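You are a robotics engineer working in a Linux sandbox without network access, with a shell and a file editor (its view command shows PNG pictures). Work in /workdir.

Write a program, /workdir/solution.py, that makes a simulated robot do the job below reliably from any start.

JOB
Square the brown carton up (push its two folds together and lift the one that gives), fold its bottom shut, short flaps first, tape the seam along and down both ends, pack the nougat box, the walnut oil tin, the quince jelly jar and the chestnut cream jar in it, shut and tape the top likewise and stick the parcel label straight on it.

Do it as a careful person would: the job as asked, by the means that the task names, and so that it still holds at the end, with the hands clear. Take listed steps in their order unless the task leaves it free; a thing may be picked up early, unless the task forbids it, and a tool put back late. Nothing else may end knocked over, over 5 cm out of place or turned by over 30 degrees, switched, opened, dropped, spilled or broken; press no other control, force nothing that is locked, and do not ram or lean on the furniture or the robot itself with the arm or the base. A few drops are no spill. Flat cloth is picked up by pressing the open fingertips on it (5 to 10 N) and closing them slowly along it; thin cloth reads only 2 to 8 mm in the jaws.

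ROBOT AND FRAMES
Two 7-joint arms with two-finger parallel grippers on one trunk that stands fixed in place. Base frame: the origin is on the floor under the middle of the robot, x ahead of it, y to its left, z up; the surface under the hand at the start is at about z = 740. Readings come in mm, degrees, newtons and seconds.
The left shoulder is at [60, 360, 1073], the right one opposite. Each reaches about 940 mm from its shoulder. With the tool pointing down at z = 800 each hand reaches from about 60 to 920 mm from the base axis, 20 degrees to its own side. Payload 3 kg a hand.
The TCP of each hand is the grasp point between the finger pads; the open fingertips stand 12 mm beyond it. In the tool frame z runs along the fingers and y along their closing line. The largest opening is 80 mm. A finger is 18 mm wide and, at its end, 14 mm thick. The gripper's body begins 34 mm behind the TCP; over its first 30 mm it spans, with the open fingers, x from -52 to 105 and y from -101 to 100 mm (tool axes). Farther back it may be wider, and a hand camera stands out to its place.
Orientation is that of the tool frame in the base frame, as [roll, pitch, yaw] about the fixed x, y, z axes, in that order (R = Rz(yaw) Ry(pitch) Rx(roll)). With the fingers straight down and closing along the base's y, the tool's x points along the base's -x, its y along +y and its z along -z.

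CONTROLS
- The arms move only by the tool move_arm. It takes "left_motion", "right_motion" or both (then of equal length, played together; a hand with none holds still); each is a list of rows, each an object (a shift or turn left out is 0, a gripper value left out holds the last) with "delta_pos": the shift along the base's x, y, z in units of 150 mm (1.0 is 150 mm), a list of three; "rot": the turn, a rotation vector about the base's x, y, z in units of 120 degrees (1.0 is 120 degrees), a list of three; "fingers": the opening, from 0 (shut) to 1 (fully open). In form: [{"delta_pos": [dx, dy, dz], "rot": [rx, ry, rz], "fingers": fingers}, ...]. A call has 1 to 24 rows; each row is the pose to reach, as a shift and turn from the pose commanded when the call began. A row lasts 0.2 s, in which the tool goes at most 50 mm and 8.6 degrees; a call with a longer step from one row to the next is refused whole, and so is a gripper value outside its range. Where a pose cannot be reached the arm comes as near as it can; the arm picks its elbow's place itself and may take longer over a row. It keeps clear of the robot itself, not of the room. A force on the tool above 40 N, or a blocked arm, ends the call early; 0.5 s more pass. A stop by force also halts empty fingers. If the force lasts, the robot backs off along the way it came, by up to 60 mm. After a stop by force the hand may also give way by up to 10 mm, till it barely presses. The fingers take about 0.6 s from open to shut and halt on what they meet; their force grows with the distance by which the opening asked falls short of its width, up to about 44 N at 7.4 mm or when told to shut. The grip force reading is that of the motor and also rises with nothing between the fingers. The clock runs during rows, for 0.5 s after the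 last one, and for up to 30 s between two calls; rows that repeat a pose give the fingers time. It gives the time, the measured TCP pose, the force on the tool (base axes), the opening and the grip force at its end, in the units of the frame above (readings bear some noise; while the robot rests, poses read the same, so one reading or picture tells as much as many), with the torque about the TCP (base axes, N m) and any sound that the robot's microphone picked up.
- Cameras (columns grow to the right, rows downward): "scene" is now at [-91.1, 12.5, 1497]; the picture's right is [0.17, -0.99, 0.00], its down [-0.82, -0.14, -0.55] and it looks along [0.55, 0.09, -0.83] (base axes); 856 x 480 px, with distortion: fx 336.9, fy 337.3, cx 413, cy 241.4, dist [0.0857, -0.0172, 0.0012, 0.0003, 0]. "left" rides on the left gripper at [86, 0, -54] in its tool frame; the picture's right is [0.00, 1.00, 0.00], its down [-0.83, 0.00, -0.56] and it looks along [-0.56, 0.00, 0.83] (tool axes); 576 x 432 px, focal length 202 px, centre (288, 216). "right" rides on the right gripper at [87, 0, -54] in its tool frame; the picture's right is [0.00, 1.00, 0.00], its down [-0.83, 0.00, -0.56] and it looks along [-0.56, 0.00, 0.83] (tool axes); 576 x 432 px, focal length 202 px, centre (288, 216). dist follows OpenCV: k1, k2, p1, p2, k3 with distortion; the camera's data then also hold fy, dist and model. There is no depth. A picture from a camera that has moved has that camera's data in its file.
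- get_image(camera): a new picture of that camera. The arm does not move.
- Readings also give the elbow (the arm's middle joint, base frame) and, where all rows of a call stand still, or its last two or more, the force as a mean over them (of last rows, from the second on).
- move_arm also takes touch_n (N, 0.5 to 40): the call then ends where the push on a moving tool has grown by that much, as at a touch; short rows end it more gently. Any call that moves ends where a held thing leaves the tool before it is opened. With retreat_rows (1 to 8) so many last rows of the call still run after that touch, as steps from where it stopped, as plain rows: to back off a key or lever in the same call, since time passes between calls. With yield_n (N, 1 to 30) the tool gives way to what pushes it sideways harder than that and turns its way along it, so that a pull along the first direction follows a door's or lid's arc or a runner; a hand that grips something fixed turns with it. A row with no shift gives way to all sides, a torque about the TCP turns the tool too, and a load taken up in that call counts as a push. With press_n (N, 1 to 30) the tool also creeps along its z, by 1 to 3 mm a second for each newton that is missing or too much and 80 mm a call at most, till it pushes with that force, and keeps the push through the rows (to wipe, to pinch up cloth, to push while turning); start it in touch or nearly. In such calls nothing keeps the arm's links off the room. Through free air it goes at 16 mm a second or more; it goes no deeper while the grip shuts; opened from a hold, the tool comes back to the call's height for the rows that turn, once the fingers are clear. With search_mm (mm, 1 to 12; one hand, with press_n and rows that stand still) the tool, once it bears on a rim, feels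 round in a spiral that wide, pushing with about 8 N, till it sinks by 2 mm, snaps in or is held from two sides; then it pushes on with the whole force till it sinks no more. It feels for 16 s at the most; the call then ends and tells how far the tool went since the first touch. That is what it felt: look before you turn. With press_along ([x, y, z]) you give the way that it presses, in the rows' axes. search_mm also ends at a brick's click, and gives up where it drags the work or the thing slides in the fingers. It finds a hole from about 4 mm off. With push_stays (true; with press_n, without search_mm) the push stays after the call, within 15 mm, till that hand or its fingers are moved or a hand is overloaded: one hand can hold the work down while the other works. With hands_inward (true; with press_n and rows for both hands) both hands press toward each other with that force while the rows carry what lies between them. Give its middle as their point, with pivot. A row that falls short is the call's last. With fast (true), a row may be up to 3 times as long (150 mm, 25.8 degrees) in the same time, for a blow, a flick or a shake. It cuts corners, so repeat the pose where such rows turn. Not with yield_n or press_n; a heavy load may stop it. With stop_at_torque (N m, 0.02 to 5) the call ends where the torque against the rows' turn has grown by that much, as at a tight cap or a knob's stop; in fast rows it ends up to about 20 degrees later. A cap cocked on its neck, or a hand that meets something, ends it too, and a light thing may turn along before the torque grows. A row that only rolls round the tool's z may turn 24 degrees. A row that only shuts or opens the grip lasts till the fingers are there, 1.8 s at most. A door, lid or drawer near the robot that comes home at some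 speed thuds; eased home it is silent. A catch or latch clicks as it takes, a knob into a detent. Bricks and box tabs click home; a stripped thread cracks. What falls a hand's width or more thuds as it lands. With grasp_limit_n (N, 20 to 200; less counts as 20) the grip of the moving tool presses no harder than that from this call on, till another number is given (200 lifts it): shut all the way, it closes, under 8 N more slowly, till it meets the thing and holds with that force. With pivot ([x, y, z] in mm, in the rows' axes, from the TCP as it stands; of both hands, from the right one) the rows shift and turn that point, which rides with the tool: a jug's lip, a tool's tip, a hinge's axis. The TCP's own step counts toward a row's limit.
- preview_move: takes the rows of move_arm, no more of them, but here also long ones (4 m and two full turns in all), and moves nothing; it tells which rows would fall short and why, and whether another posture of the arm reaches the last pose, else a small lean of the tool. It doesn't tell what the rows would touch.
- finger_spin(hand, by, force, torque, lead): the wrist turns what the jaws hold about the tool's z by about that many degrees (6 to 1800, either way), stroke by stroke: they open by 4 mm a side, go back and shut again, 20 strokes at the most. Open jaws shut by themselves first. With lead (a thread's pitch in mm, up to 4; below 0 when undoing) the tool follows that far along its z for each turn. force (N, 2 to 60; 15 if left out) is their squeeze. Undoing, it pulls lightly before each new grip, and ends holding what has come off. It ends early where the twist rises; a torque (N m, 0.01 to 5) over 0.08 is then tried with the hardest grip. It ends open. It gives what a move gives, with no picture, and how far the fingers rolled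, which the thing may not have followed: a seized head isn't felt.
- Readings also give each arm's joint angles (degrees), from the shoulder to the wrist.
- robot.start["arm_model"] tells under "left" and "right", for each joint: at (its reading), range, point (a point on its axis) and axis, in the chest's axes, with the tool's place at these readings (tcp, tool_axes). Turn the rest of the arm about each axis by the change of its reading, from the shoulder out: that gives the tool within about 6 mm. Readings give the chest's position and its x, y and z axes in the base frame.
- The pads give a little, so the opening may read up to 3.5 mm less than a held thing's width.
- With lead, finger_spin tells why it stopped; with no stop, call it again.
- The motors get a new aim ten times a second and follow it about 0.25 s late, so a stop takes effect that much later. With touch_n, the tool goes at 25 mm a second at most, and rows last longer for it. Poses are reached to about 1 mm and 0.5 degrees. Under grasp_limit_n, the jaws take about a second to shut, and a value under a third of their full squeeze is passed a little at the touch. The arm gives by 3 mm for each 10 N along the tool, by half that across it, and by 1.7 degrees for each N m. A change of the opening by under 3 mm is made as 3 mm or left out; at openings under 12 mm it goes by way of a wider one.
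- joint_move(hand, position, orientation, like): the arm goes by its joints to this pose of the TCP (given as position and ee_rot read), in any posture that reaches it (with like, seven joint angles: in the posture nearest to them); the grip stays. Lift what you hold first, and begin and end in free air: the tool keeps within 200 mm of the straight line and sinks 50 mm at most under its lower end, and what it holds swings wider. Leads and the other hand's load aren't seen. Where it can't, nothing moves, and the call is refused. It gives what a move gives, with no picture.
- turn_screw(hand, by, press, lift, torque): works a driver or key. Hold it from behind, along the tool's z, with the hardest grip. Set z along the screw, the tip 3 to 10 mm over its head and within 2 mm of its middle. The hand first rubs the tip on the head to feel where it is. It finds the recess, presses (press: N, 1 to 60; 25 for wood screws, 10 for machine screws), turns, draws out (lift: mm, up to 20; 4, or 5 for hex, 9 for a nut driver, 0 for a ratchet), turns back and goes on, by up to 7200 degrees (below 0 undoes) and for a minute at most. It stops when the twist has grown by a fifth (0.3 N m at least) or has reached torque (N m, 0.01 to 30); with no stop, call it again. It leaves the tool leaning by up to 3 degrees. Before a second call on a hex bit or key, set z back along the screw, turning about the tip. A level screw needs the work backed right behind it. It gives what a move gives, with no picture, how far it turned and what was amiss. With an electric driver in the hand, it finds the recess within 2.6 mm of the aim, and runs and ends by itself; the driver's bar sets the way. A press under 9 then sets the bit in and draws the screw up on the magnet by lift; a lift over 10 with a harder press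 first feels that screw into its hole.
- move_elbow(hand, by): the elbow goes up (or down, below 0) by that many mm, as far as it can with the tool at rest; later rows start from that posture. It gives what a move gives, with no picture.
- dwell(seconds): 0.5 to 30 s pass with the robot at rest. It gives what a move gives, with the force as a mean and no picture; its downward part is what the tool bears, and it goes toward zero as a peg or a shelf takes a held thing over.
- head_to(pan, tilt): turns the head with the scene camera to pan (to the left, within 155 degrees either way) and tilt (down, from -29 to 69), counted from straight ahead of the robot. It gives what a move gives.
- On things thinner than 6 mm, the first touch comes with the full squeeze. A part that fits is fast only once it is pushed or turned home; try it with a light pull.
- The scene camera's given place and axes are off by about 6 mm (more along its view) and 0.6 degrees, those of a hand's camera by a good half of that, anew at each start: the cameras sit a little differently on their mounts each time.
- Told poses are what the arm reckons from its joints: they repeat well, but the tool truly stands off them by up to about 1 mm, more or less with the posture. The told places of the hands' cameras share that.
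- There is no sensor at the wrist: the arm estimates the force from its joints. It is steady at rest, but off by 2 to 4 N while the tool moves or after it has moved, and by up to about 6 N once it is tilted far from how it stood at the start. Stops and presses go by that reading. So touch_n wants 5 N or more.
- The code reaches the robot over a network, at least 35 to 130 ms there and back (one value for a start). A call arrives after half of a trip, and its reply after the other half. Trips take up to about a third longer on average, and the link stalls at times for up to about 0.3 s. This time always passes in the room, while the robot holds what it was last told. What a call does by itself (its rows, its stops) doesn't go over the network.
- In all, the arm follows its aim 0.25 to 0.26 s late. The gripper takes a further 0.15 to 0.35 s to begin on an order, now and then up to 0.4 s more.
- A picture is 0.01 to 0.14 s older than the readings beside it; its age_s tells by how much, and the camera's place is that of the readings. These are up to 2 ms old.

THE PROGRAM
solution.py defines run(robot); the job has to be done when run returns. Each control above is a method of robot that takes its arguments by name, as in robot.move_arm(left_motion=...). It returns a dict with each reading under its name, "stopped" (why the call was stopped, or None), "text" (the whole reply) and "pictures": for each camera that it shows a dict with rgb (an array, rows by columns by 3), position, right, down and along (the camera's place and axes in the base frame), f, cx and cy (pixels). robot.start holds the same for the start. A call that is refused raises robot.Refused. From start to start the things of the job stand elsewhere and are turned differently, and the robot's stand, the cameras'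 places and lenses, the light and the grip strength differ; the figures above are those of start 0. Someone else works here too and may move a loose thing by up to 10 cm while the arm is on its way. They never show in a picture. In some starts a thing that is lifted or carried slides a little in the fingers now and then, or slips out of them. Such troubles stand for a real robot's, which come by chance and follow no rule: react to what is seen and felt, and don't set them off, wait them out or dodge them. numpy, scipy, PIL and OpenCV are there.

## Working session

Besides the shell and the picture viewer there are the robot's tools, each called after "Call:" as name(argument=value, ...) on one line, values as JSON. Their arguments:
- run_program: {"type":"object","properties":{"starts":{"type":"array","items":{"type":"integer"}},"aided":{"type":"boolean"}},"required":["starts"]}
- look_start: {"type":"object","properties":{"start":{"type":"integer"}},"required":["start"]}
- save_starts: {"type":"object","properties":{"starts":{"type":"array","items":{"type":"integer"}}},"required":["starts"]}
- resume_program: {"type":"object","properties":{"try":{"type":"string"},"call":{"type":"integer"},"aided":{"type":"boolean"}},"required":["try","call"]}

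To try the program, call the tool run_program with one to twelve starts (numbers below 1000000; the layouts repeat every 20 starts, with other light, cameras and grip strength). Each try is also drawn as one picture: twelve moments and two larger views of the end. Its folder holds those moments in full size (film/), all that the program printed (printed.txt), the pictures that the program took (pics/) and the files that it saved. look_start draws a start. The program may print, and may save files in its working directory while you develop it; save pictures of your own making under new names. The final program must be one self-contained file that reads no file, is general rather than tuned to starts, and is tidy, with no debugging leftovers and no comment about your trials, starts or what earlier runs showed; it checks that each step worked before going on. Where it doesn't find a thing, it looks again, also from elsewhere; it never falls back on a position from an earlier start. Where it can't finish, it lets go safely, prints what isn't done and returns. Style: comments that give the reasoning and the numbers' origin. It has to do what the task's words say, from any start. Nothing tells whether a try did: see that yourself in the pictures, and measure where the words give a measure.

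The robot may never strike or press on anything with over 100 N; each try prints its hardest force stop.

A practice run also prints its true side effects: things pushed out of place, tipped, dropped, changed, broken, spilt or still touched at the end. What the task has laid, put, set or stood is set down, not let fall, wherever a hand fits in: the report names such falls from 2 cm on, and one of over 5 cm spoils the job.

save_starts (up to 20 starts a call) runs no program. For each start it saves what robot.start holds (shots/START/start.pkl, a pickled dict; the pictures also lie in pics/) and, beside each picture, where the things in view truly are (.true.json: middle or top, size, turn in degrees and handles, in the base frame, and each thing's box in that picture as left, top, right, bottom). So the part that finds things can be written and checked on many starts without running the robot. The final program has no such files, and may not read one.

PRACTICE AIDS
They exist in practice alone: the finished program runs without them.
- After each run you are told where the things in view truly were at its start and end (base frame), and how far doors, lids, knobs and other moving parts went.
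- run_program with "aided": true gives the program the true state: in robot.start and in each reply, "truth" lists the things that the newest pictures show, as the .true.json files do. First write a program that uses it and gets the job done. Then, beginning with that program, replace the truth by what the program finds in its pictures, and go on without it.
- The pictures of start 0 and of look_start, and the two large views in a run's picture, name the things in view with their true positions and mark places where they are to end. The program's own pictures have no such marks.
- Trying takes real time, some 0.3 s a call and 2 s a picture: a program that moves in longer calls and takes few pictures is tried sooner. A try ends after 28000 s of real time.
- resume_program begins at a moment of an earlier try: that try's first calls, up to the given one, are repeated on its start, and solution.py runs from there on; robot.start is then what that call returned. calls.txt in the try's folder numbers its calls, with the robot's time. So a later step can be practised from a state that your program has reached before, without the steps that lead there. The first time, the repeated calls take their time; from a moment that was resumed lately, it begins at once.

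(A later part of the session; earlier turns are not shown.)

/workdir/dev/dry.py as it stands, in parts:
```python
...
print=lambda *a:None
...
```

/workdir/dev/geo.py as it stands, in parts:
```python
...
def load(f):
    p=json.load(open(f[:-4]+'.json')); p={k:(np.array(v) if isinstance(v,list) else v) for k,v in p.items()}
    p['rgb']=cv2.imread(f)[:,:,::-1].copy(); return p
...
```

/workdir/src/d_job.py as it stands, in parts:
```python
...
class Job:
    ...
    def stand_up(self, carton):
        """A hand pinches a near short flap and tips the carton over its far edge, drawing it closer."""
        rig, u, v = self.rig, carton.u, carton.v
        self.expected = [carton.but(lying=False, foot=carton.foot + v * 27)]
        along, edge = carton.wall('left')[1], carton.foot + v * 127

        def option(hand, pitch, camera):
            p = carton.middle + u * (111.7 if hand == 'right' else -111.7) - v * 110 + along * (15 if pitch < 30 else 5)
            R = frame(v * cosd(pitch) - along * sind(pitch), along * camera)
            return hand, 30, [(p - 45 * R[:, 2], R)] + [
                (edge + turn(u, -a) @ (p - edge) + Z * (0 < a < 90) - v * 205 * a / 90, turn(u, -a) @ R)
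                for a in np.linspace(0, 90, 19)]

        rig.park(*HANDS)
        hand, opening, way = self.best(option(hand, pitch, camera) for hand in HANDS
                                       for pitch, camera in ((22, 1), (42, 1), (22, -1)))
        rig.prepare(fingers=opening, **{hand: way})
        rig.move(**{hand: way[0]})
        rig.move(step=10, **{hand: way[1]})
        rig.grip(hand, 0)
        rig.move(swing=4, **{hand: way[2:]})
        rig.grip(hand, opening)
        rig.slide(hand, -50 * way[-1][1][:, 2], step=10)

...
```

```bash
cd /workdir && cat dev/aid.py dev/rs dev/dd dev/show; ls dev
```

```text
# ---- development aids
import pickle, time, traceback, warnings, base64
warnings.filterwarnings('ignore')
np.set_printoptions(precision=1,suppress=True,linewidth=200)
LOG=open('log.txt','w'); KNOWN={}; DATA=[]; RESUME=None; ROBOT=[None]
def note(*a):
    print(*a,file=LOG); LOG.flush()
def truth(rep):
    t=rep.get('truth') or []
    if isinstance(t,dict): t=t['things']
    return {x['name']:x for x in t}
def true_carton(like):
    """the true carton in the stance of like"""
    g=lambda n:vec(*KNOWN['brown carton'+n]['centre'])
    l,r,f,k=g(' left wall'),g(' right wall'),g(''),g(' back wall'); mid=(l+r+f+k)/4
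    u=heading(KNOWN['brown carton']['yaw']); u=u if u@like.u>0 else -u
    c=like.but(foot=mid,yaw=like.yaw+wrap(bearing(u)-like.yaw)); skew=KNOWN['brown carton left wall']['now']
    flaps=[]
    for side in SIDES:
        m,_,out,_,h=c.but(skew=skew).wall(side); p=m+c.axes[:,2]*(h+20)
        n=min((n for n in KNOWN if n.endswith(' flap')),key=lambda n:np.linalg.norm(vec(*KNOWN[n]['centre'])-p))
        flaps.append(KNOWN[n]['now'])
    return c.but(skew=skew,flaps=flaps)
def versus(eyes,name,got):
    try:
        if name=='carton':
            t=true_carton(got); return 'ERR',(got.foot-t.foot)[:2],round(got.yaw-t.yaw,1),round(got.skew-t.skew,1),got.flaps-t.flaps
        t=KNOWN[{'tape gun':'red tape gun'}.get(name,name)]; p=vec(*t['centre'][:2])
        if name==FEEDER: p=p-heading(t['yaw']+90)[:2]*12.4
        return 'ERR',got[:2]-p,0 if 'jar' in name else round(wrap(got[2]-t['yaw'],180),1)
    except KeyError: return ()
class Counted:
    def __init__(s,r,n=0): s.r=r; s.n=n; s.start=r.start; s.Refused=r.Refused; KNOWN.update(truth(r.start))
    def __getattr__(s,k):
        def f(**kw):
            out=getattr(s.r,k)(**kw); s.n+=1; s.last=out; T=truth(out)
            for n,t in T.items():
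                if n in KNOWN and 'carton' not in n and np.linalg.norm(vec(*t['centre'])-KNOWN[n]['centre'])>12 and abs(t['centre'][2]-KNOWN[n]['centre'][2])<2 and t['foot_top_z'][0]<742: note('  MOVED #%d'%s.n,n,KNOWN[n]['centre'],t['centre'])
            KNOWN.update(T)
            for l in out['text'].split('\n'):
                if l.startswith('heard') and not re.fullmatch(r'heard:( rip,?)+',l): note('  #%d'%s.n,l[:80])
            if out.get('stopped'): note('  #%d STOP'%s.n,out['stopped'][:150])
            return out
        return f
_view=Eyes.view
def _saving(self,name):
    v=_view(self,name); p=self.rig.robot.last['pictures'][name]
    DATA.append(dict(n=self.rig.robot.n,name=name,told=v.told,error=v.error.copy(),tone=self.table_tones[name],clear=np.packbits(v.clear>0.5),truth=pickle.dumps(KNOWN),pic={k:x for k,x in p.items() if k!='rgb'}))
    with open('views.pkl','ab') as f: pickle.dump(DATA[-1],f)
    return v
Eyes.view=_saving
def tr(rig,tag=''):
    f=KNOWN.get('brown carton'); fl=' / '.join(' '.join('%s%.0f'%(s[0],KNOWN['brown carton %s %s flap'%(s,end)]['now']) for s in SIDES) for end in('bottom','top')) if f else ''
    note('   ',tag,'#%d'%rig.robot.n,f and (KNOWN['brown carton left wall']['now'],f['centre'],f['yaw'],f['tilt']),fl,'L',rig.force('left').round(),'R',rig.force('right').round())

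def gun_truth(rig,grip):
    g=KNOWN.get('red tape gun')
    if g:
        p,R=compose(rig.pose('right'),inverse(grip)); c,h=(R.T@(vec(*x)-p)-Z*29 for x in(g['centre'],g['handles'][0]))
        note('    gun in hand: centre err',c,'roller side err %.1f'%(c[2]+(c[2]-h[2])*141.5/93),rig.force('right').round())
def good_truth(rig,carton,name):
    g=KNOWN.get(name)
    if g: note('    packed',name,turn(Z,-carton.yaw)@(vec(*g['centre'])-carton.foot),g['yaw'],g['tilt'],g['foot_top_z'])
def label_truth(rig,tag):
    l=KNOWN.get('parcel label')
    if l: note('    label',tag,l['centre'],l['yaw'],l['tilt'],l['foot_top_z'],rig.force('left').round())
def save_job(job,k):
    e=job.eyes; B=lambda b:b and dict(b.__dict__)
    pickle.dump(dict(n=job.rig.robot.n,k=k,start={a:b for a,b in job.rig.robot.first.items() if a not in('pictures','truth')},things={n:B(b) for n,b in job.things.items()},
        table=B(e.table),errors=e.errors,tones=e.table_tones,mounts=e.mounts,home=B(job.gun_home),station=job.station,packed=job.packed,known=KNOWN,
        carton={n:getattr(job.carton,n) for n in('foot','yaw','lying','shut_below','skew','flaps')}),open('ck_%d.pkl'%k,'wb'))
def boot(robot):
    r=Counted(robot); r.first=robot.start
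    if not RESUME: return Job(r),0
    S=pickle.loads(base64.b64decode(RESUME)); r.n=S['n']; r.first=S['start']; KNOWN.update(S['known'])
    def B(d):
        b=Block.__new__(Block); b.__dict__.update(d); return b
    r.start={**S['start'],**r.dwell(seconds=.5)}; r.start['arm_model']=S['start']['arm_model']
    r.start['pictures']={h:dict(position=X,right=X,down=Y,along=Z) for h in HANDS}
    job=Job(r); e=job.eyes; job.things.update({n:B(d) for n,d in S['things'].items()})
    e.table,e.errors,e.table_tones,e.mounts=B(S['table']),S['errors'],S['tones'],S['mounts']
    job.gun_home,job.station,job.packed,job.carton=B(S['home']),S['station'],S['packed'],Carton(**S['carton'])
    job.carton=e.carton(job.carton)
    return job,S['k']
UNTIL=99
def run(robot):
    t0=time.time(); job=None
    try:
        job,first=boot(robot)
        for k,(what,step) in enumerate(job.steps()):
            if k<first: continue
            if k>=UNTIL: return
            note('==',k,what,'#%d'%job.rig.robot.n,'%.0fs'%(time.time()-t0)); step(); save_job(job,k+1)
        job.tidy_up(); note('DONE #%d'%job.rig.robot.n,'%.0fs'%(time.time()-t0),job.rig.reply.get('t'))
    except Trouble as e: note('GAVE UP',e)
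    except Exception: note(traceback.format_exc()[-900:])
#!/usr/bin/env python3
# rs [TRYDIR STEP] [until=K] : builds the development solution.py, optionally resuming from a checkpoint
import sys,glob,pickle,base64,os
os.chdir('/workdir')
s=''.join(open(f).read() for f in sorted(glob.glob('src/[a-d]_*.py'))+['dev/aid.py'])
a=[x for x in sys.argv[1:] if '=' not in x]
for x in sys.argv[1:]:
    if '=' in x: s+='\n%s=%s\n'%(x.split('=')[0].upper(),x.split('=')[1])
if a:
    d=glob.glob('runs/%s*'%a[0])[0]; raw=open(f'{d}/ck_{a[1]}.pkl','rb').read()
    s+='\nRESUME=%r\n'%base64.b64encode(raw); print(os.path.basename(d),'call',pickle.loads(raw)['n'])
open('solution.py','w').write(s); compile(s,'solution.py','exec')
#!/bin/bash
cd /workdir; dev/rs; export OMP_NUM_THREADS=1; a=(); b=(); i=0; for s in "$@"; do if ((i++%2)); then b+=($s); else a+=($s); fi; done
(python3 dev/dry.py ${a[@]} > /tmp/d1 2>&1 & python3 dev/dry.py ${b[@]} > /tmp/d2 2>&1; wait); cat /tmp/d1 /tmp/d2 | cut -c1-900
#!/bin/bash
# show cols scale : last run's log + montage of its pictures (without the resumed start's)
cd /workdir; d=$(ls -d runs/* | tail -1); cat $d/log.txt; [ -n "$1" ] && python3 dev/m.py a $1 $2 $(ls $d/pics/*.png | tail -${3:-20})
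true
aid.py
arm.py
dd
dry.py
e1.py
e10.py
e10b.py
e11.py
e12.py
e13.py
e14.py
e15.py
e16.py
e17.py
e18.py
e1b.py
e2.py
e3.py
e4.py
e5.py
e6.py
e7.py
e8.py
e9.py
f1.py
f2.py
f3.py
f4.py
f5.py
f6.py
f7.py
f8.py
fitself.py
g0.py
geo.py
h1.py
h2.py
h3.py
h4.py
h5.py
h6.py
h7.py
h8.py
k1.py
k2.py
kin.py
lay.py
layouts.pkl
lg
lg2
lib0.py
m.py
mk
mklay.py
old_motion.py
p1.py
p2.py
p3.py
p4.py
p5.py
p6.py
p7.py
q1.py
rs
s1.py
show
sv.py
vt.py
```

```bash
cd /workdir && cat dev/dry.py; python3 -c "
import pickle,numpy as np
np.set_printoptions(precision=0,suppress=True,linewidth=200)
L=pickle.load(open('dev/layouts.pkl','rb'))
for k,v in (L.items() if isinstance(L,dict) else enumerate(L)): print(k,v)
" | cut -c1-420; cat /tmp/t.py
```

```text
"""kinematics-only stand-in for the robot: dry.py starts..."""
import sys,pickle,os,inspect,time
os.makedirs('/tmp/dry/%d'%os.getpid(),exist_ok=True); os.chdir('/tmp/dry/%d'%os.getpid())
exec(open('/workdir/solution.py').read())
LAY=pickle.load(open('/workdir/dev/layouts.pkl','rb')); OUT=[]; S={}
def caller():
    return next((f.function for f in inspect.stack(0) if (f.function in Job.__dict__ or f.function=='bend') and f.function not in('take','best')),'?')
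def note(*a):
    if a[0]=='  plan':
        if len(a)<3 or a[2][0]<3: OUT.append('%s:%s %s'%(caller()+str(next(f.lineno for f in inspect.stack(0) if f.function==caller())),a[1][0],a[2][0] if len(a)>2 else 'NONE'))
    elif a[0]=='  best' and (a[1]>1 or a[2]<5): OUT.append('%s:best%d=%d'%(caller(),a[1],a[2]))
    elif a[0] in('station','tape at','  push','  slide','TROUBLE','GAVE UP','TROUBLE gun') or 'Trace' in str(a[0]) or 'Error' in str(a[0]): OUT.append(' '.join(str(x[:2].round()) if isinstance(x,np.ndarray) else str(x) for x in a[:3]))
print=lambda *a:None
class Dry:
    class Refused(Exception): pass
    def __init__(s,n):
        s.start=pickle.load(open(f'/workdir/shots/{n}/start.pkl','rb'))
        s.arm={h:Arm(s.start,h,{}) for h in HANDS}; s.q={h:np.radians([s.start[h+'_joint angles']]) for h in HANDS}
        s.cmd={h:(np.array(s.start[h+'_position']),Rotation.from_euler('xyz',s.start[h+'_ee_rot'],degrees=True).as_matrix()) for h in HANDS}
        s.w={h:80 for h in HANDS}; s.hits={}; s.swings=0
    def rep(s,text=''):
        r=dict(s.start,text=text,stopped=None)
        for h in HANDS:
            r[h+'_position']=list(s.cmd[h][0]); r[h+'_ee_rot']=list(Rotation.from_matrix(s.cmd[h][1]).as_euler('xyz',degrees=True)); r[h+'_joint angles']=list(np.degrees(s.q[h][0])); r[h+'_gripper_width']=s.w[h]
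        return r
    def move_arm(s,**kw):
        t=''
        for h in HANDS:
            p0,R0=s.cmd[h]
            for row in kw.get(h+'_motion',[]):
                s.cmd[h]=(p0+150*np.array(row.get('delta_pos',[0,0,0])),Rotation.from_rotvec(120*np.array(row.get('rot',[0,0,0.])),degrees=True).as_matrix()@R0)
                s.q[h],miss=s.arm[h].solve(s.q[h],s.cmd[h],4)
                if miss[0]>2: t='%s out of reach in %s %s'%(h,[(f.function,f.lineno) for f in inspect.stack(0)[3:6]],np.degrees(s.q[h][0]).round())
                if 'fingers' in row:
                    s.w[h]=80*row['fingers'] or 22*any(f.function=='take' for f in inspect.stack(0))
                if s.cmd[h][0][2]<1100:
                    P=hand_points(s.w[h])@s.cmd[h][1].T+s.cmd[h][0]
                    if os.environ.get('EXT') and 'job' in S and S['job'].station is not None:
                        Q=(P-S['job'].station)[P[:,2]<825]
                        if len(Q): E=S.setdefault('ext',{}).setdefault(caller(),[999,-999,999,-999]); E[:]=min(E[0],Q[:,0].min()),max(E[1],Q[:,0].max()),min(E[2],Q[:,1].min()),max(E[3],Q[:,1].max())
                    for n,b in S['things'].items():
                        d=b.distance(P).min()
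                        if d<2 and not(caller() in('stow','slide_clear','move_gun','set_gun_down','lay_strip','stick_label') and b.distance(s.cmd[h][0][None])[0]<80):
                            k=caller()+'/'+n[:4]; s.hits[k]=min(s.hits.get(k,9),round(d))
        return s.rep(t)
    def joint_move(s,hand,position,orientation,like):
        if s.w[hand]==22: OUT.append('loaded swing in '+caller())
        s.cmd[hand]=(np.array(position),Rotation.from_euler('xyz',orientation,degrees=True).as_matrix()); s.q[hand]=np.radians([like]); return s.rep()
    def __getattr__(s,k): return lambda **kw:s.rep()
def survey(e):
    L=S['L']; e.table=Block((0,0,0),(720,1400,2000)).put(L['table'],0); S['things']=e.things
    L.setdefault(LEAFLET,(L['table']+X*140,-90))
    for n in KINDS: e.things[n]=KINDS[n].body.put(*L[n])
    e.rig.park(*HANDS); return Carton(*L['flat'],lying=True,skew=2)
def carton(e,*g):
    e.overview(g[0].foot); return g[0]
Eyes.survey=survey; Eyes.carton=carton; Eyes.view=lambda e,n:None; Eyes.spot=lambda *a:True; Eyes.find=lambda e,n,v:e.things[n]; Eyes.gun_in_hand=lambda e,g:np.zeros(3)
Eyes.tape_share=lambda e,c,end:[S['tape'][end]]
def wrapm(name,after):
    f=getattr(Job,name)
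    def g(job,*a): r=f(job,*a); after(job,*a); return r
    g.__name__=name; setattr(Job,name,g)
wrapm('lay_strip',lambda j,c:S['tape'].update({1:1}))
wrapm('shift',lambda j,c,f,y:y<-180 and S['tape'].update({1:S['tape'][-1],-1:S['tape'][1]}))
wrapm('tape',lambda j:S['tape'].update({1:0,-1:0}))
wrapm('stick_label',lambda j,c:S.update(label=1))
wrapm('set_gun_down',lambda j,p,g:g is CARRY_GRIP and OUT.append('gun %s %.0f'%(j.things[GUN].foot[:2].round(),j.things[GUN].yaw)))
def why(rig,hand,rows,others):
    arm=rig.arms[hand]; q=arm.postures(rows[0],rig.joints(hand))
    if not len(q): return 'unreachable start %s'%rows[0][0]
    j,r,trail=arm.follow(q,rows,others); ease=np.minimum(j,r); k=ease.argmax(); T=trail[k]; prev=np.vstack([q[k],T[:-1]])
    terms={}
    for i,(p,o) in enumerate(zip(rows,others)):
        x=T[i:i+1]; m=np.degrees(np.minimum(x-arm.limits[:,0],arm.limits[:,1]-x))[0]; m[3]=min(m[3]+8,(np.degrees(x[0,3])-33)/2)
        e0=arm.ease(x,None)[1][0]; e1=arm.ease(x,o)[1][0]
        t={'j%d'%(m.argmin()+1):m.min(),'miss':40-20*arm.solve(prev[i:i+1],p,2)[1][0],'jump':55-np.degrees(np.abs(x-prev[i]).max())}
        if e0<m.min()-.01: t['room']=e0
        if e1<min(e0,m.min())-.01: t['other']=e1
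        n=min(t,key=t.get); terms[i]=(t[n],n)
    i=next(i for i in terms if terms[i][0]<=max(0,min(v[0] for v in terms.values()))+.01)
    return '%s %.0f row %d/%d at %s q %s'%(terms[i][1],ease[k],i,len(rows),rows[i][0].round(),np.degrees(T[i]).round())
_prep=Rig.prepare
def prep(rig,fingers=None,loaded=False,**ways):
    if os.environ.get('WHY'):
        rig.rise(*ways); rows=rig.rows_for(ways); C=rig.choices(rows,loaded)
        for h,p in C.items():
            if not p or p[0][0]<3: OUT.append('\n   WHY %s %s %s\n'%(caller(),h,why(rig,h,rows[h],rig.arms['right'].obstacle(C['right'][0][2]) if h=='left' and len(C)>1 else rig.standing_by(h,len(rows[h])))))
    return _prep(rig,fingers,loaded,**ways)
Rig.prepare=prep
def feel(rig,hand,d,n,far): rig.slide(hand,d*far*.7); return far*.7
Rig.feel=feel
search=lambda *a:(np.zeros(3),0,S['label'])
save_job=lambda j,k:S.update(job=j); tr=gun_truth=good_truth=label_truth=lambda *a:None
for n in map(int,sys.argv[1:]):
    S.update(L=LAY[n],tape={1:0,-1:0},label=0,things={}); OUT.clear(); d=Dry(n); t=time.time(); run(d)
    sys.stdout.write('%d (%.0fs): %s | HITS %s\n'%(n,time.time()-t,'; '.join(dict.fromkeys(OUT)),d.hits)); sys.stdout.flush()
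    if os.environ.get('EXT'): sys.stdout.write(str({k:np.round(v) for k,v in S['ext'].items()})+'\n')
0 {'table': array([ 570., -145.,  740.]), 'flat': (array([ 417., -132.,  742.]), -92.0), 'leaflet': (array([ 712., -142.,  740.]), -91.0), 'label feeder': (array([494., 140., 740.]), -79.0), 'tape gun': (array([ 402., -414.,  740.]), 13.0), 'nougat box': (array([260., 105., 740.]), -107.0), 'walnut oil tin': (array([510., 254., 740.]), -23.0), 'quince jelly jar': (array([346., 102., 740.]), 167.0), 'chestnut cream ja
1 {'table': array([ 560., -255.,  740.]), 'flat': (array([ 399., -276.,  742.]), -98.0), 'leaflet': (array([ 663., -262.,  740.]), -104.0), 'label feeder': (array([472., 134., 740.]), -78.0), 'tape gun': (array([ 401., -617.,  740.]), 13.0), 'nougat box': (array([369., 122., 740.]), 90.0), 'walnut oil tin': (array([412., -15., 740.]), 83.0), 'quince jelly jar': (array([268., 227., 740.]), 79.0), 'chestnut cream jar':
2 {'table': array([ 615., -130.,  740.]), 'flat': (array([ 408., -176.,  740.]), np.float64(-68.83986452918059)), 'leaflet': (array([ 814., -179.,  740.]), -87.0), 'label feeder': (array([589., 146., 740.]), -75.0), 'tape gun': (array([ 475., -437.,  740.]), 16.0), 'nougat box': (array([454., 354., 740.]), 41.0), 'walnut oil tin': (array([437., 119., 740.]), 15.0), 'quince jelly jar': (array([351., 124., 740.]), 138.
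3 {'table': array([ 715., -200.,  740.]), 'flat': (array([ 532., -180.,  742.]), -111.0), 'label feeder': (array([661., 136., 740.]), -115.0), 'nougat box': (array([510., 194., 740.]), 128.0), 'walnut oil tin': (array([547.,  72., 740.]), -87.0), 'quince jelly jar': (array([422.,  58., 740.]), -117.0), 'chestnut cream jar': (array([396., 141., 740.]), -4.0), 'tape gun': (array([ 577., -506.,  740.]), np.float64(1.022
4 {'table': array([ 580., -150.,  740.]), 'flat': (array([ 385., -150.,  742.]), -90.0), 'leaflet': (array([ 734., -150.,  740.]), -90.0), 'label feeder': (array([519., 160., 740.]), -90.0), 'nougat box': (array([411., 174., 740.]), -61.0), 'walnut oil tin': (array([371.,  79., 740.]), -101.0), 'quince jelly jar': (array([264., 184., 740.]), 156.0), 'chestnut cream jar': (array([355., 313., 740.]), -39.0), 'tape gun'
5 {'table': array([ 560., -295.,  740.]), 'flat': (array([ 405., -309.,  742.]), -78.0), 'leaflet': (array([ 717., -340.,  740.]), -93.0), 'label feeder': (array([566.,  27., 740.]), -68.0), 'nougat box': (array([380.,  33., 740.]), 178.0), 'walnut oil tin': (array([429., -63., 740.]), 1.0), 'quince jelly jar': (array([284.,  11., 740.]), -72.0), 'chestnut cream jar': (array([342., 148., 740.]), 40.0), 'tape gun': (a
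6 {'table': array([ 665., -200.,  740.]), 'flat': (array([ 485., -200.,  742.]), -90.0), 'leaflet': (array([ 834., -200.,  740.]), -90.0), 'label feeder': (array([619., 110., 740.]), -90.0), 'tape gun': (array([ 514., -526.,  740.]), 10.0), 'nougat box': (array([549., 222., 740.]), -14.0), 'walnut oil tin': (array([487., 105., 740.]), -118.0), 'quince jelly jar': (array([373.,  29., 740.]), -16.0), 'chestnut cream ja
7 {'table': array([ 610., -150.,  740.]), 'flat': (array([ 454., -177.,  742.]), -64.0), 'leaflet': (array([ 792., -160.,  740.]), -83.0), 'label feeder': (array([575., 137., 740.]), -82.0), 'nougat box': (array([330., 257., 740.]), 119.0), 'walnut oil tin': (array([427., 104., 740.]), -80.0), 'quince jelly jar': (array([328.,  80., 740.]), 30.0), 'chestnut cream jar': (array([431., 268., 740.]), 85.0), 'tape gun': (
8 {'table': array([ 660., -255.,  740.]), 'flat': (array([ 579., -178.,  742.]), -74.0), 'leaflet': (array([ 867., -241.,  740.]), -81.0), 'label feeder': (array([613., 122., 740.]), -93.0), 'nougat box': (array([417., 208., 740.]), -9.0), 'walnut oil tin': (array([427.,  12., 740.]), -22.0), 'quince jelly jar': (array([473.,  93., 740.]), 105.0), 'chestnut cream jar': (array([363., 110., 740.]), 141.0), 'tape gun': 
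9 {'table': array([ 705., -205.,  740.]), 'flat': (array([ 535., -200.,  742.]), -90.0), 'label feeder': (array([669., 110., 740.]), -90.0), 'nougat box': (array([557., 164., 740.]), 108.0), 'walnut oil tin': (array([568.,  49., 740.]), 64.0), 'quince jelly jar': (array([472., 117., 740.]), 51.0), 'chestnut cream jar': (array([472., 238., 740.]), -177.0), 'tape gun': (array([ 562., -524.,  740.]), np.float64(10.78138
10 {'table': array([ 570., -205.,  740.]), 'flat': (array([ 451., -250.,  740.]), np.float64(-81.15989993343541)), 'label feeder': (array([561., 134., 740.]), -101.0), 'tape gun': (array([ 411., -544.,  740.]), 11.0), 'nougat box': (array([280., 222., 740.]), -166.0), 'walnut oil tin': (array([450., -11., 740.]), -171.0), 'quince jelly jar': (array([378.,  68., 740.]), 121.0), 'chestnut cream jar': (array([289.,  86.
11 {'table': array([ 610., -205.,  740.]), 'flat': (array([ 456., -232.,  742.]), -66.0), 'leaflet': (array([ 791., -169.,  740.]), -87.0), 'label feeder': (array([564.,  75., 740.]), -84.0), 'nougat box': (array([551., 262., 740.]), 19.0), 'walnut oil tin': (array([328.,  67., 740.]), 89.0), 'quince jelly jar': (array([387., 186., 740.]), -7.0), 'chestnut cream jar': (array([310., 165., 740.]), -106.0), 'tape gun': 
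12 {'table': array([575., -95., 740.]), 'flat': (array([ 355., -142.,  742.]), -91.0), 'leaflet': (array([806.,  18., 740.]), -94.0), 'label feeder': (array([419., 172., 740.]), -95.0), 'nougat box': (array([301., 184., 740.]), 35.0), 'walnut oil tin': (array([491., 358., 740.]), 97.0), 'quince jelly jar': (array([284., 272., 740.]), -173.0), 'chestnut cream jar': (array([343., 407., 740.]), -53.0), 'tape gun': (arra
13 {'table': array([ 705., -195.,  740.]), 'flat': (array([ 493., -218.,  742.]), -99.0), 'label feeder': (array([623., 191., 740.]), -77.0), 'nougat box': (array([505.,  42., 740.]), -88.0), 'walnut oil tin': (array([653.,  49., 740.]), -62.0), 'quince jelly jar': (array([424.,  49., 740.]), -25.0), 'chestnut cream jar': (array([472., 179., 740.]), -13.0), 'leaflet': (array([ 941., -136.,  740.]), np.float64(-99.845
14 {'table': array([ 565., -245.,  740.]), 'flat': (array([ 380., -256.,  740.]), np.float64(-90.36287331309352)), 'leaflet': (array([ 734., -250.,  740.]), -90.0), 'label feeder': (array([519.,  60., 740.]), -90.0), 'nougat box': (array([349.,  55., 740.]), 97.0), 'walnut oil tin': (array([287.,  76., 740.]), 100.0), 'quince jelly jar': (array([496., 162., 740.]), -3.0), 'chestnut cream jar': (array([259., 161., 740
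15 {'table': array([ 715., -255.,  740.]), 'flat': (array([ 480., -256.,  742.]), -96.0), 'label feeder': (array([669.,  32., 740.]), -65.0), 'nougat box': (array([538.,  51., 740.]), -99.0), 'walnut oil tin': (array([598., 160., 740.]), -86.0), 'quince jelly jar': (array([450.,   1., 740.]), -47.0), 'chestnut cream jar': (array([445., 171., 740.]), 69.0), 'leaflet': (array([ 970., -142.,  740.]), np.float64(-65.2130
16 {'table': array([ 570., -150.,  740.]), 'flat': (array([ 385., -150.,  742.]), -90.0), 'leaflet': (array([ 734., -150.,  740.]), -90.0), 'label feeder': (array([519., 160., 740.]), -90.0), 'nougat box': (array([395., 267., 740.]), 75.0), 'walnut oil tin': (array([292., 268., 740.]), 108.0), 'quince jelly jar': (array([290., 110., 740.]), -90.0), 'chestnut cream jar': (array([390., 139., 740.]), 113.0), 'tape gun':
17 {'table': array([ 650., -105.,  740.]), 'flat': (array([ 537., -102.,  742.]), -81.0), 'leaflet': (array([ 793., -116.,  740.]), -88.0), 'nougat box': (array([374., 145., 740.]), -99.0), 'walnut oil tin': (array([482., 168., 740.]), 150.0), 'quince jelly jar': (array([427., 378., 740.]), -137.0), 'chestnut cream jar': (array([539., 259., 740.]), 123.0), 'label feeder': (array([681., 210., 740.]), np.float64(-96.42
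18 {'table': array([ 715., -210.,  740.]), 'flat': (array([ 559., -247.,  742.]), -71.0), 'label feeder': (array([686., 105., 740.]), -90.0), 'nougat box': (array([608., 236., 740.]), -176.0), 'walnut oil tin': (array([439.,  30., 740.]), -167.0), 'quince jelly jar': (array([475., 275., 740.]), -117.0), 'chestnut cream jar': (array([482., 122., 740.]), -70.0), 'leaflet': (array([1048.,  -73.,  740.]), np.float64(-98.
19 {'table': array([ 855., -255.,  740.]), 'flat': (array([ 689., -255.,  742.]), -85.0), 'label feeder': (array([762., 146., 740.]), -97.0), 'nougat box': (array([628., 192., 740.]), -124.0), 'walnut oil tin': (array([710., -11., 740.]), 135.0), 'quince jelly jar': (array([561.,   6., 740.]), -175.0), 'chestnut cream jar': (array([623.,  78., 740.]), 85.0), 'leaflet': (array([ 981., -200.,  740.]), np.float64(-100.5
import sys; sys.argv=['x']
exec(open('/workdir/dev/dry.py').read())
d=Dry(6); job,_=boot(d); rig=job.rig; S['things']={}; rig.park(*HANDS)
def option(carton,hand,pitch,camera,gain=205):
    u,v=carton.u,carton.v; along, edge = carton.wall('left')[1], carton.foot + v * 127
    p = carton.middle + u * (111.7 if hand == 'right' else -111.7) - v * 110 + along * (15 if pitch < 30 else 5)
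    R = frame(v * cosd(pitch) - along * sind(pitch), along * camera)
    return [(p - 45 * R[:, 2], R)] + [(edge + turn(u, -a) @ (p - edge) + Z * (0 < a < 90) - v * gain * a / 90, turn(u, -a) @ R) for a in np.linspace(0, 90, 19)]
for x,y in ((353,-310),(443,-350),(473,-270),(530,-330),(583,-310),(433,-200)):
    c=Carton((x,y-17),-90,lying=True,skew=77)
    sys.stdout.write('%d %d '%(x,y)+' '.join('%s%d%+d:%d'%(h[0],p,k,rig.ease(**{h:option(c,h,p,k)})) for h in HANDS for p,k in((10,1),(22,1),(42,1),(22,-1),(42,-1)))+'\n')
```

View /workdir/start0/pics/000_scene.png

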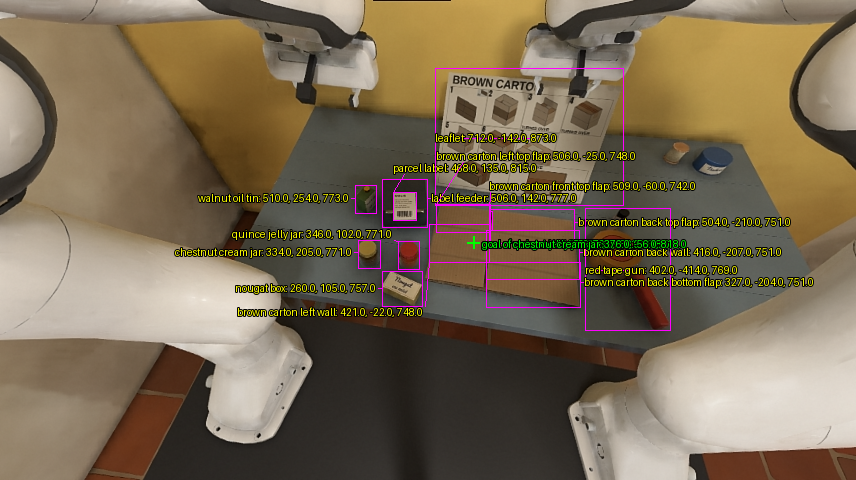

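```bash
cd /workdir && sed -i 's/for pitch, camera in ((22, 1), (42, 1), (22, -1)))/for pitch, camera in ((22, 1), (42, 1), (10, 1), (22, -1), (42, -1)))/' src/d_job.py && dev/rs
```

```text
(no output)
```

Call:
run_program(starts=[6], aided=true)

```text
start 6: the program ran to its end; ended at 399 s after 214 calls; force stops 0; side effects: none; picture: runs/080_start6/film.png
truly, at the start (base frame, mm): brown carton middle [485.0, -125.0, 742.0], turned -90.0 degrees; nougat box middle [549.0, 222.0, 757.0], turned -14.0 degrees; brown carton inside top [440.0, -125.0, 818.0], turned -90.0 degrees; walnut oil tin middle [487.0, 105.0, 773.0], turned -118.0 degrees; quince jelly jar middle [373.0, 29.0, 771.0], turned -16.0 degrees; chestnut cream jar middle [436.0, 193.0, 771.0], turned 61.0 degrees; parcel label middle [593.0, 110.0, 815.0], turned -90.0 degrees; brown carton back top flap middle [574.0, -275.0, 751.0], turned to 0.0 degrees (shut 90.0, open 0.0); brown carton back wall middle [485.0, -275.0, 751.0], turned to 178.0 degrees (shut 90.0, open 0.0); label feeder middle [631.0, 110.0, 777.0], turned -90.0 degrees; leaflet middle [834.0, -200.0, 873.0], turned -90.0 degrees; brown carton front top flap middle [574.0, -125.0, 742.0], turned to 0.0 degrees (shut 90.0, open 0.0); brown carton left top flap middle [570.0, -90.0, 748.0], turned to 0.0 degrees (shut 90.0, open 0.0); brown carton back bottom flap middle [396.0, -275.0, 751.0], turned to 0.0 degrees (shut 90.0, open 0.0); brown carton left wall middle [485.0, -90.0, 748.0], turned to 2.0 degrees (shut 90.0, open 0.0); red tape gun middle [514.0, -526.0, 769.0], turned 10.0 degrees
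truly, at the end (base frame, mm): brown carton middle [478.0, -262.0, 742.0], turned -90.0 degrees; nougat box middle [549.0, 222.0, 757.0], turned -14.0 degrees; walnut oil tin middle [487.0, 105.0, 773.0], turned -118.0 degrees; quince jelly jar middle [373.0, 29.0, 771.0], turned -16.0 degrees; chestnut cream jar middle [436.0, 193.0, 771.0], turned 61.0 degrees; parcel label middle [593.0, 110.0, 815.0], turned -90.0 degrees; brown carton left wall middle [477.0, -174.0, 815.0], turned to 71.4 degrees (shut 90.0, open 0.0); brown carton left bottom flap middle [392.0, -175.0, 815.0], turned to 0.0 degrees (shut 90.0, open 0.0); brown carton back bottom flap middle [389.0, -310.0, 888.0], turned to 0.0 degrees (shut 90.0, open 0.0); brown carton back wall middle [478.0, -310.0, 888.0], turned to 108.6 degrees (shut 90.0, open 0.0); brown carton right bottom flap middle [394.0, -398.0, 814.0], turned to -0.0 degrees (shut 90.0, open 0.0); brown carton right wall middle [479.0, -398.0, 814.0], turned to 71.4 degrees (shut 90.0, open 0.0); brown carton left top flap middle [562.0, -174.0, 815.0], turned to 0.0 degrees (shut 90.0, open 0.0); red tape gun middle [462.0, -720.0, 769.0], turned -165.0 degrees; brown carton right top flap middle [564.0, -397.0, 814.0], turned to -0.0 degrees (shut 90.0, open 0.0); brown carton back top flap middle [567.0, -309.0, 888.0], turned to 0.0 degrees (shut 90.0, open 0.0)
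truly, parts that move: brown carton back top flap turns from 90 (shut) to 0 (open) degrees: 0 at the start, 0 to 0 on the way, 0 at the end; brown carton back wall turns from 90 (shut) to 0 (open) degrees: 178 at the start, 47.9 to 178 on the way, 108.6 at the end; brown carton front top flap turns from 90 (shut) to 0 (open) degrees: 0 at the start, 0 to 0 on the way, 0 at the end; brown carton left top flap turns from 90 (shut) to 0 (open) degrees: 0 at the start, 0 to 0 on the way, 0 at the end; brown carton back bottom flap turns from 90 (shut) to 0 (open) degrees: 0 at the start, 0 to 0 on the way, 0 at the end; brown carton left wall turns from 90 (shut) to 0 (open) degrees: 2 at the start, 2 to 132.1 on the way, 71.4 at the end; brown carton front bottom flap turns from 90 (shut) to 0 (open) degrees: 0 at the start, 0 to 0 on the way, 0 at the end; brown carton left bottom flap turns from 90 (shut) to 0 (open) degrees: 0 at the start, 0 to 0 on the way, 0 at the end
While trying to stand the carton up: left hand out of reach, approached as far as the arm can: row 1 (row 1: the arm would meet the other arm; short by 6.0 mm and 0.0 degrees)
While trying to stand the carton up: left hand out of reach, approached as far as the arm can: row 1 (row 1: the arm would meet the other arm; short by 8.0 mm and 0.0 degrees)
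While trying to stand the carton up: left hand out of reach, approached as far as the arm can: row 1 (row 1: the arm would meet the other arm; short by 9.0 mm and 0.0 degrees)
```

```bash
cd /workdir && dev/show | grep -v '^  plan' | cut -c1-220
```

```text
== 0 find everything and make room #0 0s
  carton [ 484.9 -203.1  -90.3    3.2    8.2    4.2   -1.4    2.9] 0.9 0.86
  spot leaflet [ 835.6 -204.4  -89.7] 0.54 0.72 ERR [ 1.6 -4.4] 0.3
  spot label feeder [619.2 113.3 -90.6] 0.49 0.86 ERR [0.6 3.3] -0.6
  spot tape gun [ 514.6 -523.7    9.5] 0.59 0.81 ERR [0.6 2.3] -0.5
  spot nougat box [551.1 224.1 164.1] 0.57 0.63 ERR [2.1 2.1] -1.9
  spot walnut oil tin [495.   97.9  37.3] 0.24 0.28 ERR [ 8.  -7.1] -24.7
  spot walnut oil tin [1023. -287.   80.] 0.28 0.0 ERR [ 536. -392.] 18.0
  spot walnut oil tin [ 855. -433.  160.] 0.38 0.0 ERR [ 368. -538.] -82.0
  spot quince jelly jar [377.5  23.2   0.3] 0.63 0.6 ERR [ 4.5 -5.8] 0
  spot chestnut cream jar [439.  185.6  -0. ] 0.65 0.65 ERR [ 3.  -7.4] 0
calibrated [-1.1  4.1 -7.8  0.1 -0.2  0.1 -1.3 -0.4 -2.7  0.1  0.  -0.  -1.7  0.6  1.   0.1  0.1 -0.1] 0.91
  spot leaflet [ 834.4 -199.7  -90. ] 0.62 0.77 ERR [0.4 0.3] 0.0
  spot label feeder [619.1 110.  -89.9] 0.61 0.98 ERR [0.5 0. ] 0.1
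  spot tape gun [ 513.  -525.1   10.4] 0.7 0.83 ERR [-1.   0.9] 0.4
  spot nougat box [549.7 222.  165.3] 0.61 0.8 ERR [ 0.7 -0. ] -0.7
  spot walnut oil tin [ 891. -393.  100.] 0.07 0.0 ERR [ 404. -498.] 38.0
  spot quince jelly jar [374.   28.7   1.3] 0.64 0.66 ERR [ 1.  -0.3] 0
  spot chestnut cream jar [436.1 192.6   0.1] 0.8 0.79 ERR [ 0.1 -0.4] 0
station [ 500. -270.  740.] table [ 665. -195.  740.]
  best 1 15
  spot tape gun [ 514.1 -525.6   10. ] 0.53 0.81 ERR [0.1 0.4] -0.0
  took tape gun 22.1 [0. 1. 1.]
  spot tape gun [ 464.3 -719.6 -165.5] 0.73 0.8 ERR [2.3 0.4] -0.5
ACT drag the flat carton drag #93
  carton [ 477.5 -332.4  -89.6    2.2    4.1    0.1    1.4    0.4] 0.92 0.92 ERR [-0.   1.6] 0.4 0.2 [4.1 0.1 1.4 0.4]
     #115 (2.0, [477.0, -259.0, 742.0], -90.0, 0) f0 r-0 b0 l0 / f0 r-0 b0 l0 L [ 0.  2. -1.] R [0. 1. 0.]
== 1 square the carton up #115 139s
ACT square the carton up open_up #115
  pushed [-1. 27.  7.] [ -1. -25.   2.]
    top #124 (58.4, [477.0, -259.0, 742.0], -90.0, 0) f0 r-0 b0 l0 / f0 r-0 b0 l0 L [-1.  5. -1.] R [-1. -3.  2.]
  carton [ 478.3 -326.4  -89.6   18.9    2.3    1.6    0.7   -0.2] 0.81 0.94 ERR [0.8 1.3] 0.4 0.1 [ 2.3  1.6  0.7 -0.2]
     #136 (18.8, [477.0, -257.0, 742.0], -90.0, 0) f0 r-0 b0 l0 / f0 r-0 b0 l0 L [ 1.  0. -2.] R [-2.  0.  1.]
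ACT square the carton up open_up #136
    at 80 #145 (78.4, [478.0, -255.0, 742.0], -90.0, 0) f0 r-0 b0 l0 / f0 r-0 b0 l0 L [2. 6. 0.] R [-4. -6. 15.]
    at 131 #149 (132.1, [477.0, -259.0, 742.0], -90.0, 0) f0 r-0 b0 l0 / f0 r-0 b0 l0 L [-0.  2. -1.] R [0. 0. 4.]
  carton [ 479.2 -285.3  -89.6   71.4    1.4    1.2   -0.7    0. ] 0.79 0.96 ERR [1.2 0.7] 0.4 0.0 [ 1.4  1.2 -0.7  0. ]
     #163 (71.4, [478.0, -262.0, 742.0], -90.0, 0) f0 r-0 b0 l0 / f0 r-0 b0 l0 L [ 2.  1. -2.] R [0. 1. 2.]
ACT stand the carton up stand_up #163
  best 1 15
TROUBLE stand the carton up left hand out of reach, approached as far as the arm can: row 1 (row 1: the arm would meet the other arm; short by 6.0 mm and 0.0 degrees)
  carton [ 478.8 -285.3  -89.5   71.6    2.1    1.1    0.4    0. ] 0.87 0.97 ERR [0.8 0.7] 0.5 0.2 [2.1 1.1 0.4 0. ]
     #180 (71.4, [478.0, -262.0, 742.0], -90.0, 0) f0 r-0 b0 l0 / f0 r-0 b0 l0 L [-2.  0. -2.] R [-1.  1.  2.]
ACT stand the carton up stand_up #180
  best 1 15
TROUBLE stand the carton up left hand out of reach, approached as far as the arm can: row 1 (row 1: the arm would meet the other arm; short by 8.0 mm and 0.0 degrees)
  carton [ 478.8 -285.3  -89.5   71.5    2.1    1.2    0.4   -0.4] 0.86 0.95 ERR [0.8 0.7] 0.5 0.1 [ 2.1  1.2  0.4 -0.4]
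     #197 (71.4, [478.0, -262.0, 742.0], -90.0, 0) f0 r-0 b0 l0 / f0 r-0 b0 l0 L [-1.  1. -1.] R [0. 1. 1.]
ACT stand the carton up stand_up #197
  best 1 15
TROUBLE stand the carton up left hand out of reach, approached as far as the arm can: row 1 (row 1: the arm would meet the other arm; short by 9.0 mm and 0.0 degrees)
  carton [ 478.9 -285.3  -89.5   71.8    1.9    1.3   -0.3   -0. ] 0.86 0.96 ERR [0.9 0.7] 0.5 0.4 [ 1.9  1.3 -0.3 -0. ]
     #214 (71.4, [478.0, -262.0, 742.0], -90.0, 0) f0 r-0 b0 l0 / f0 r-0 b0 l0 L [ 0. -1. -3.] R [0. 1. 2.]
GAVE UP could not stand the carton up
```

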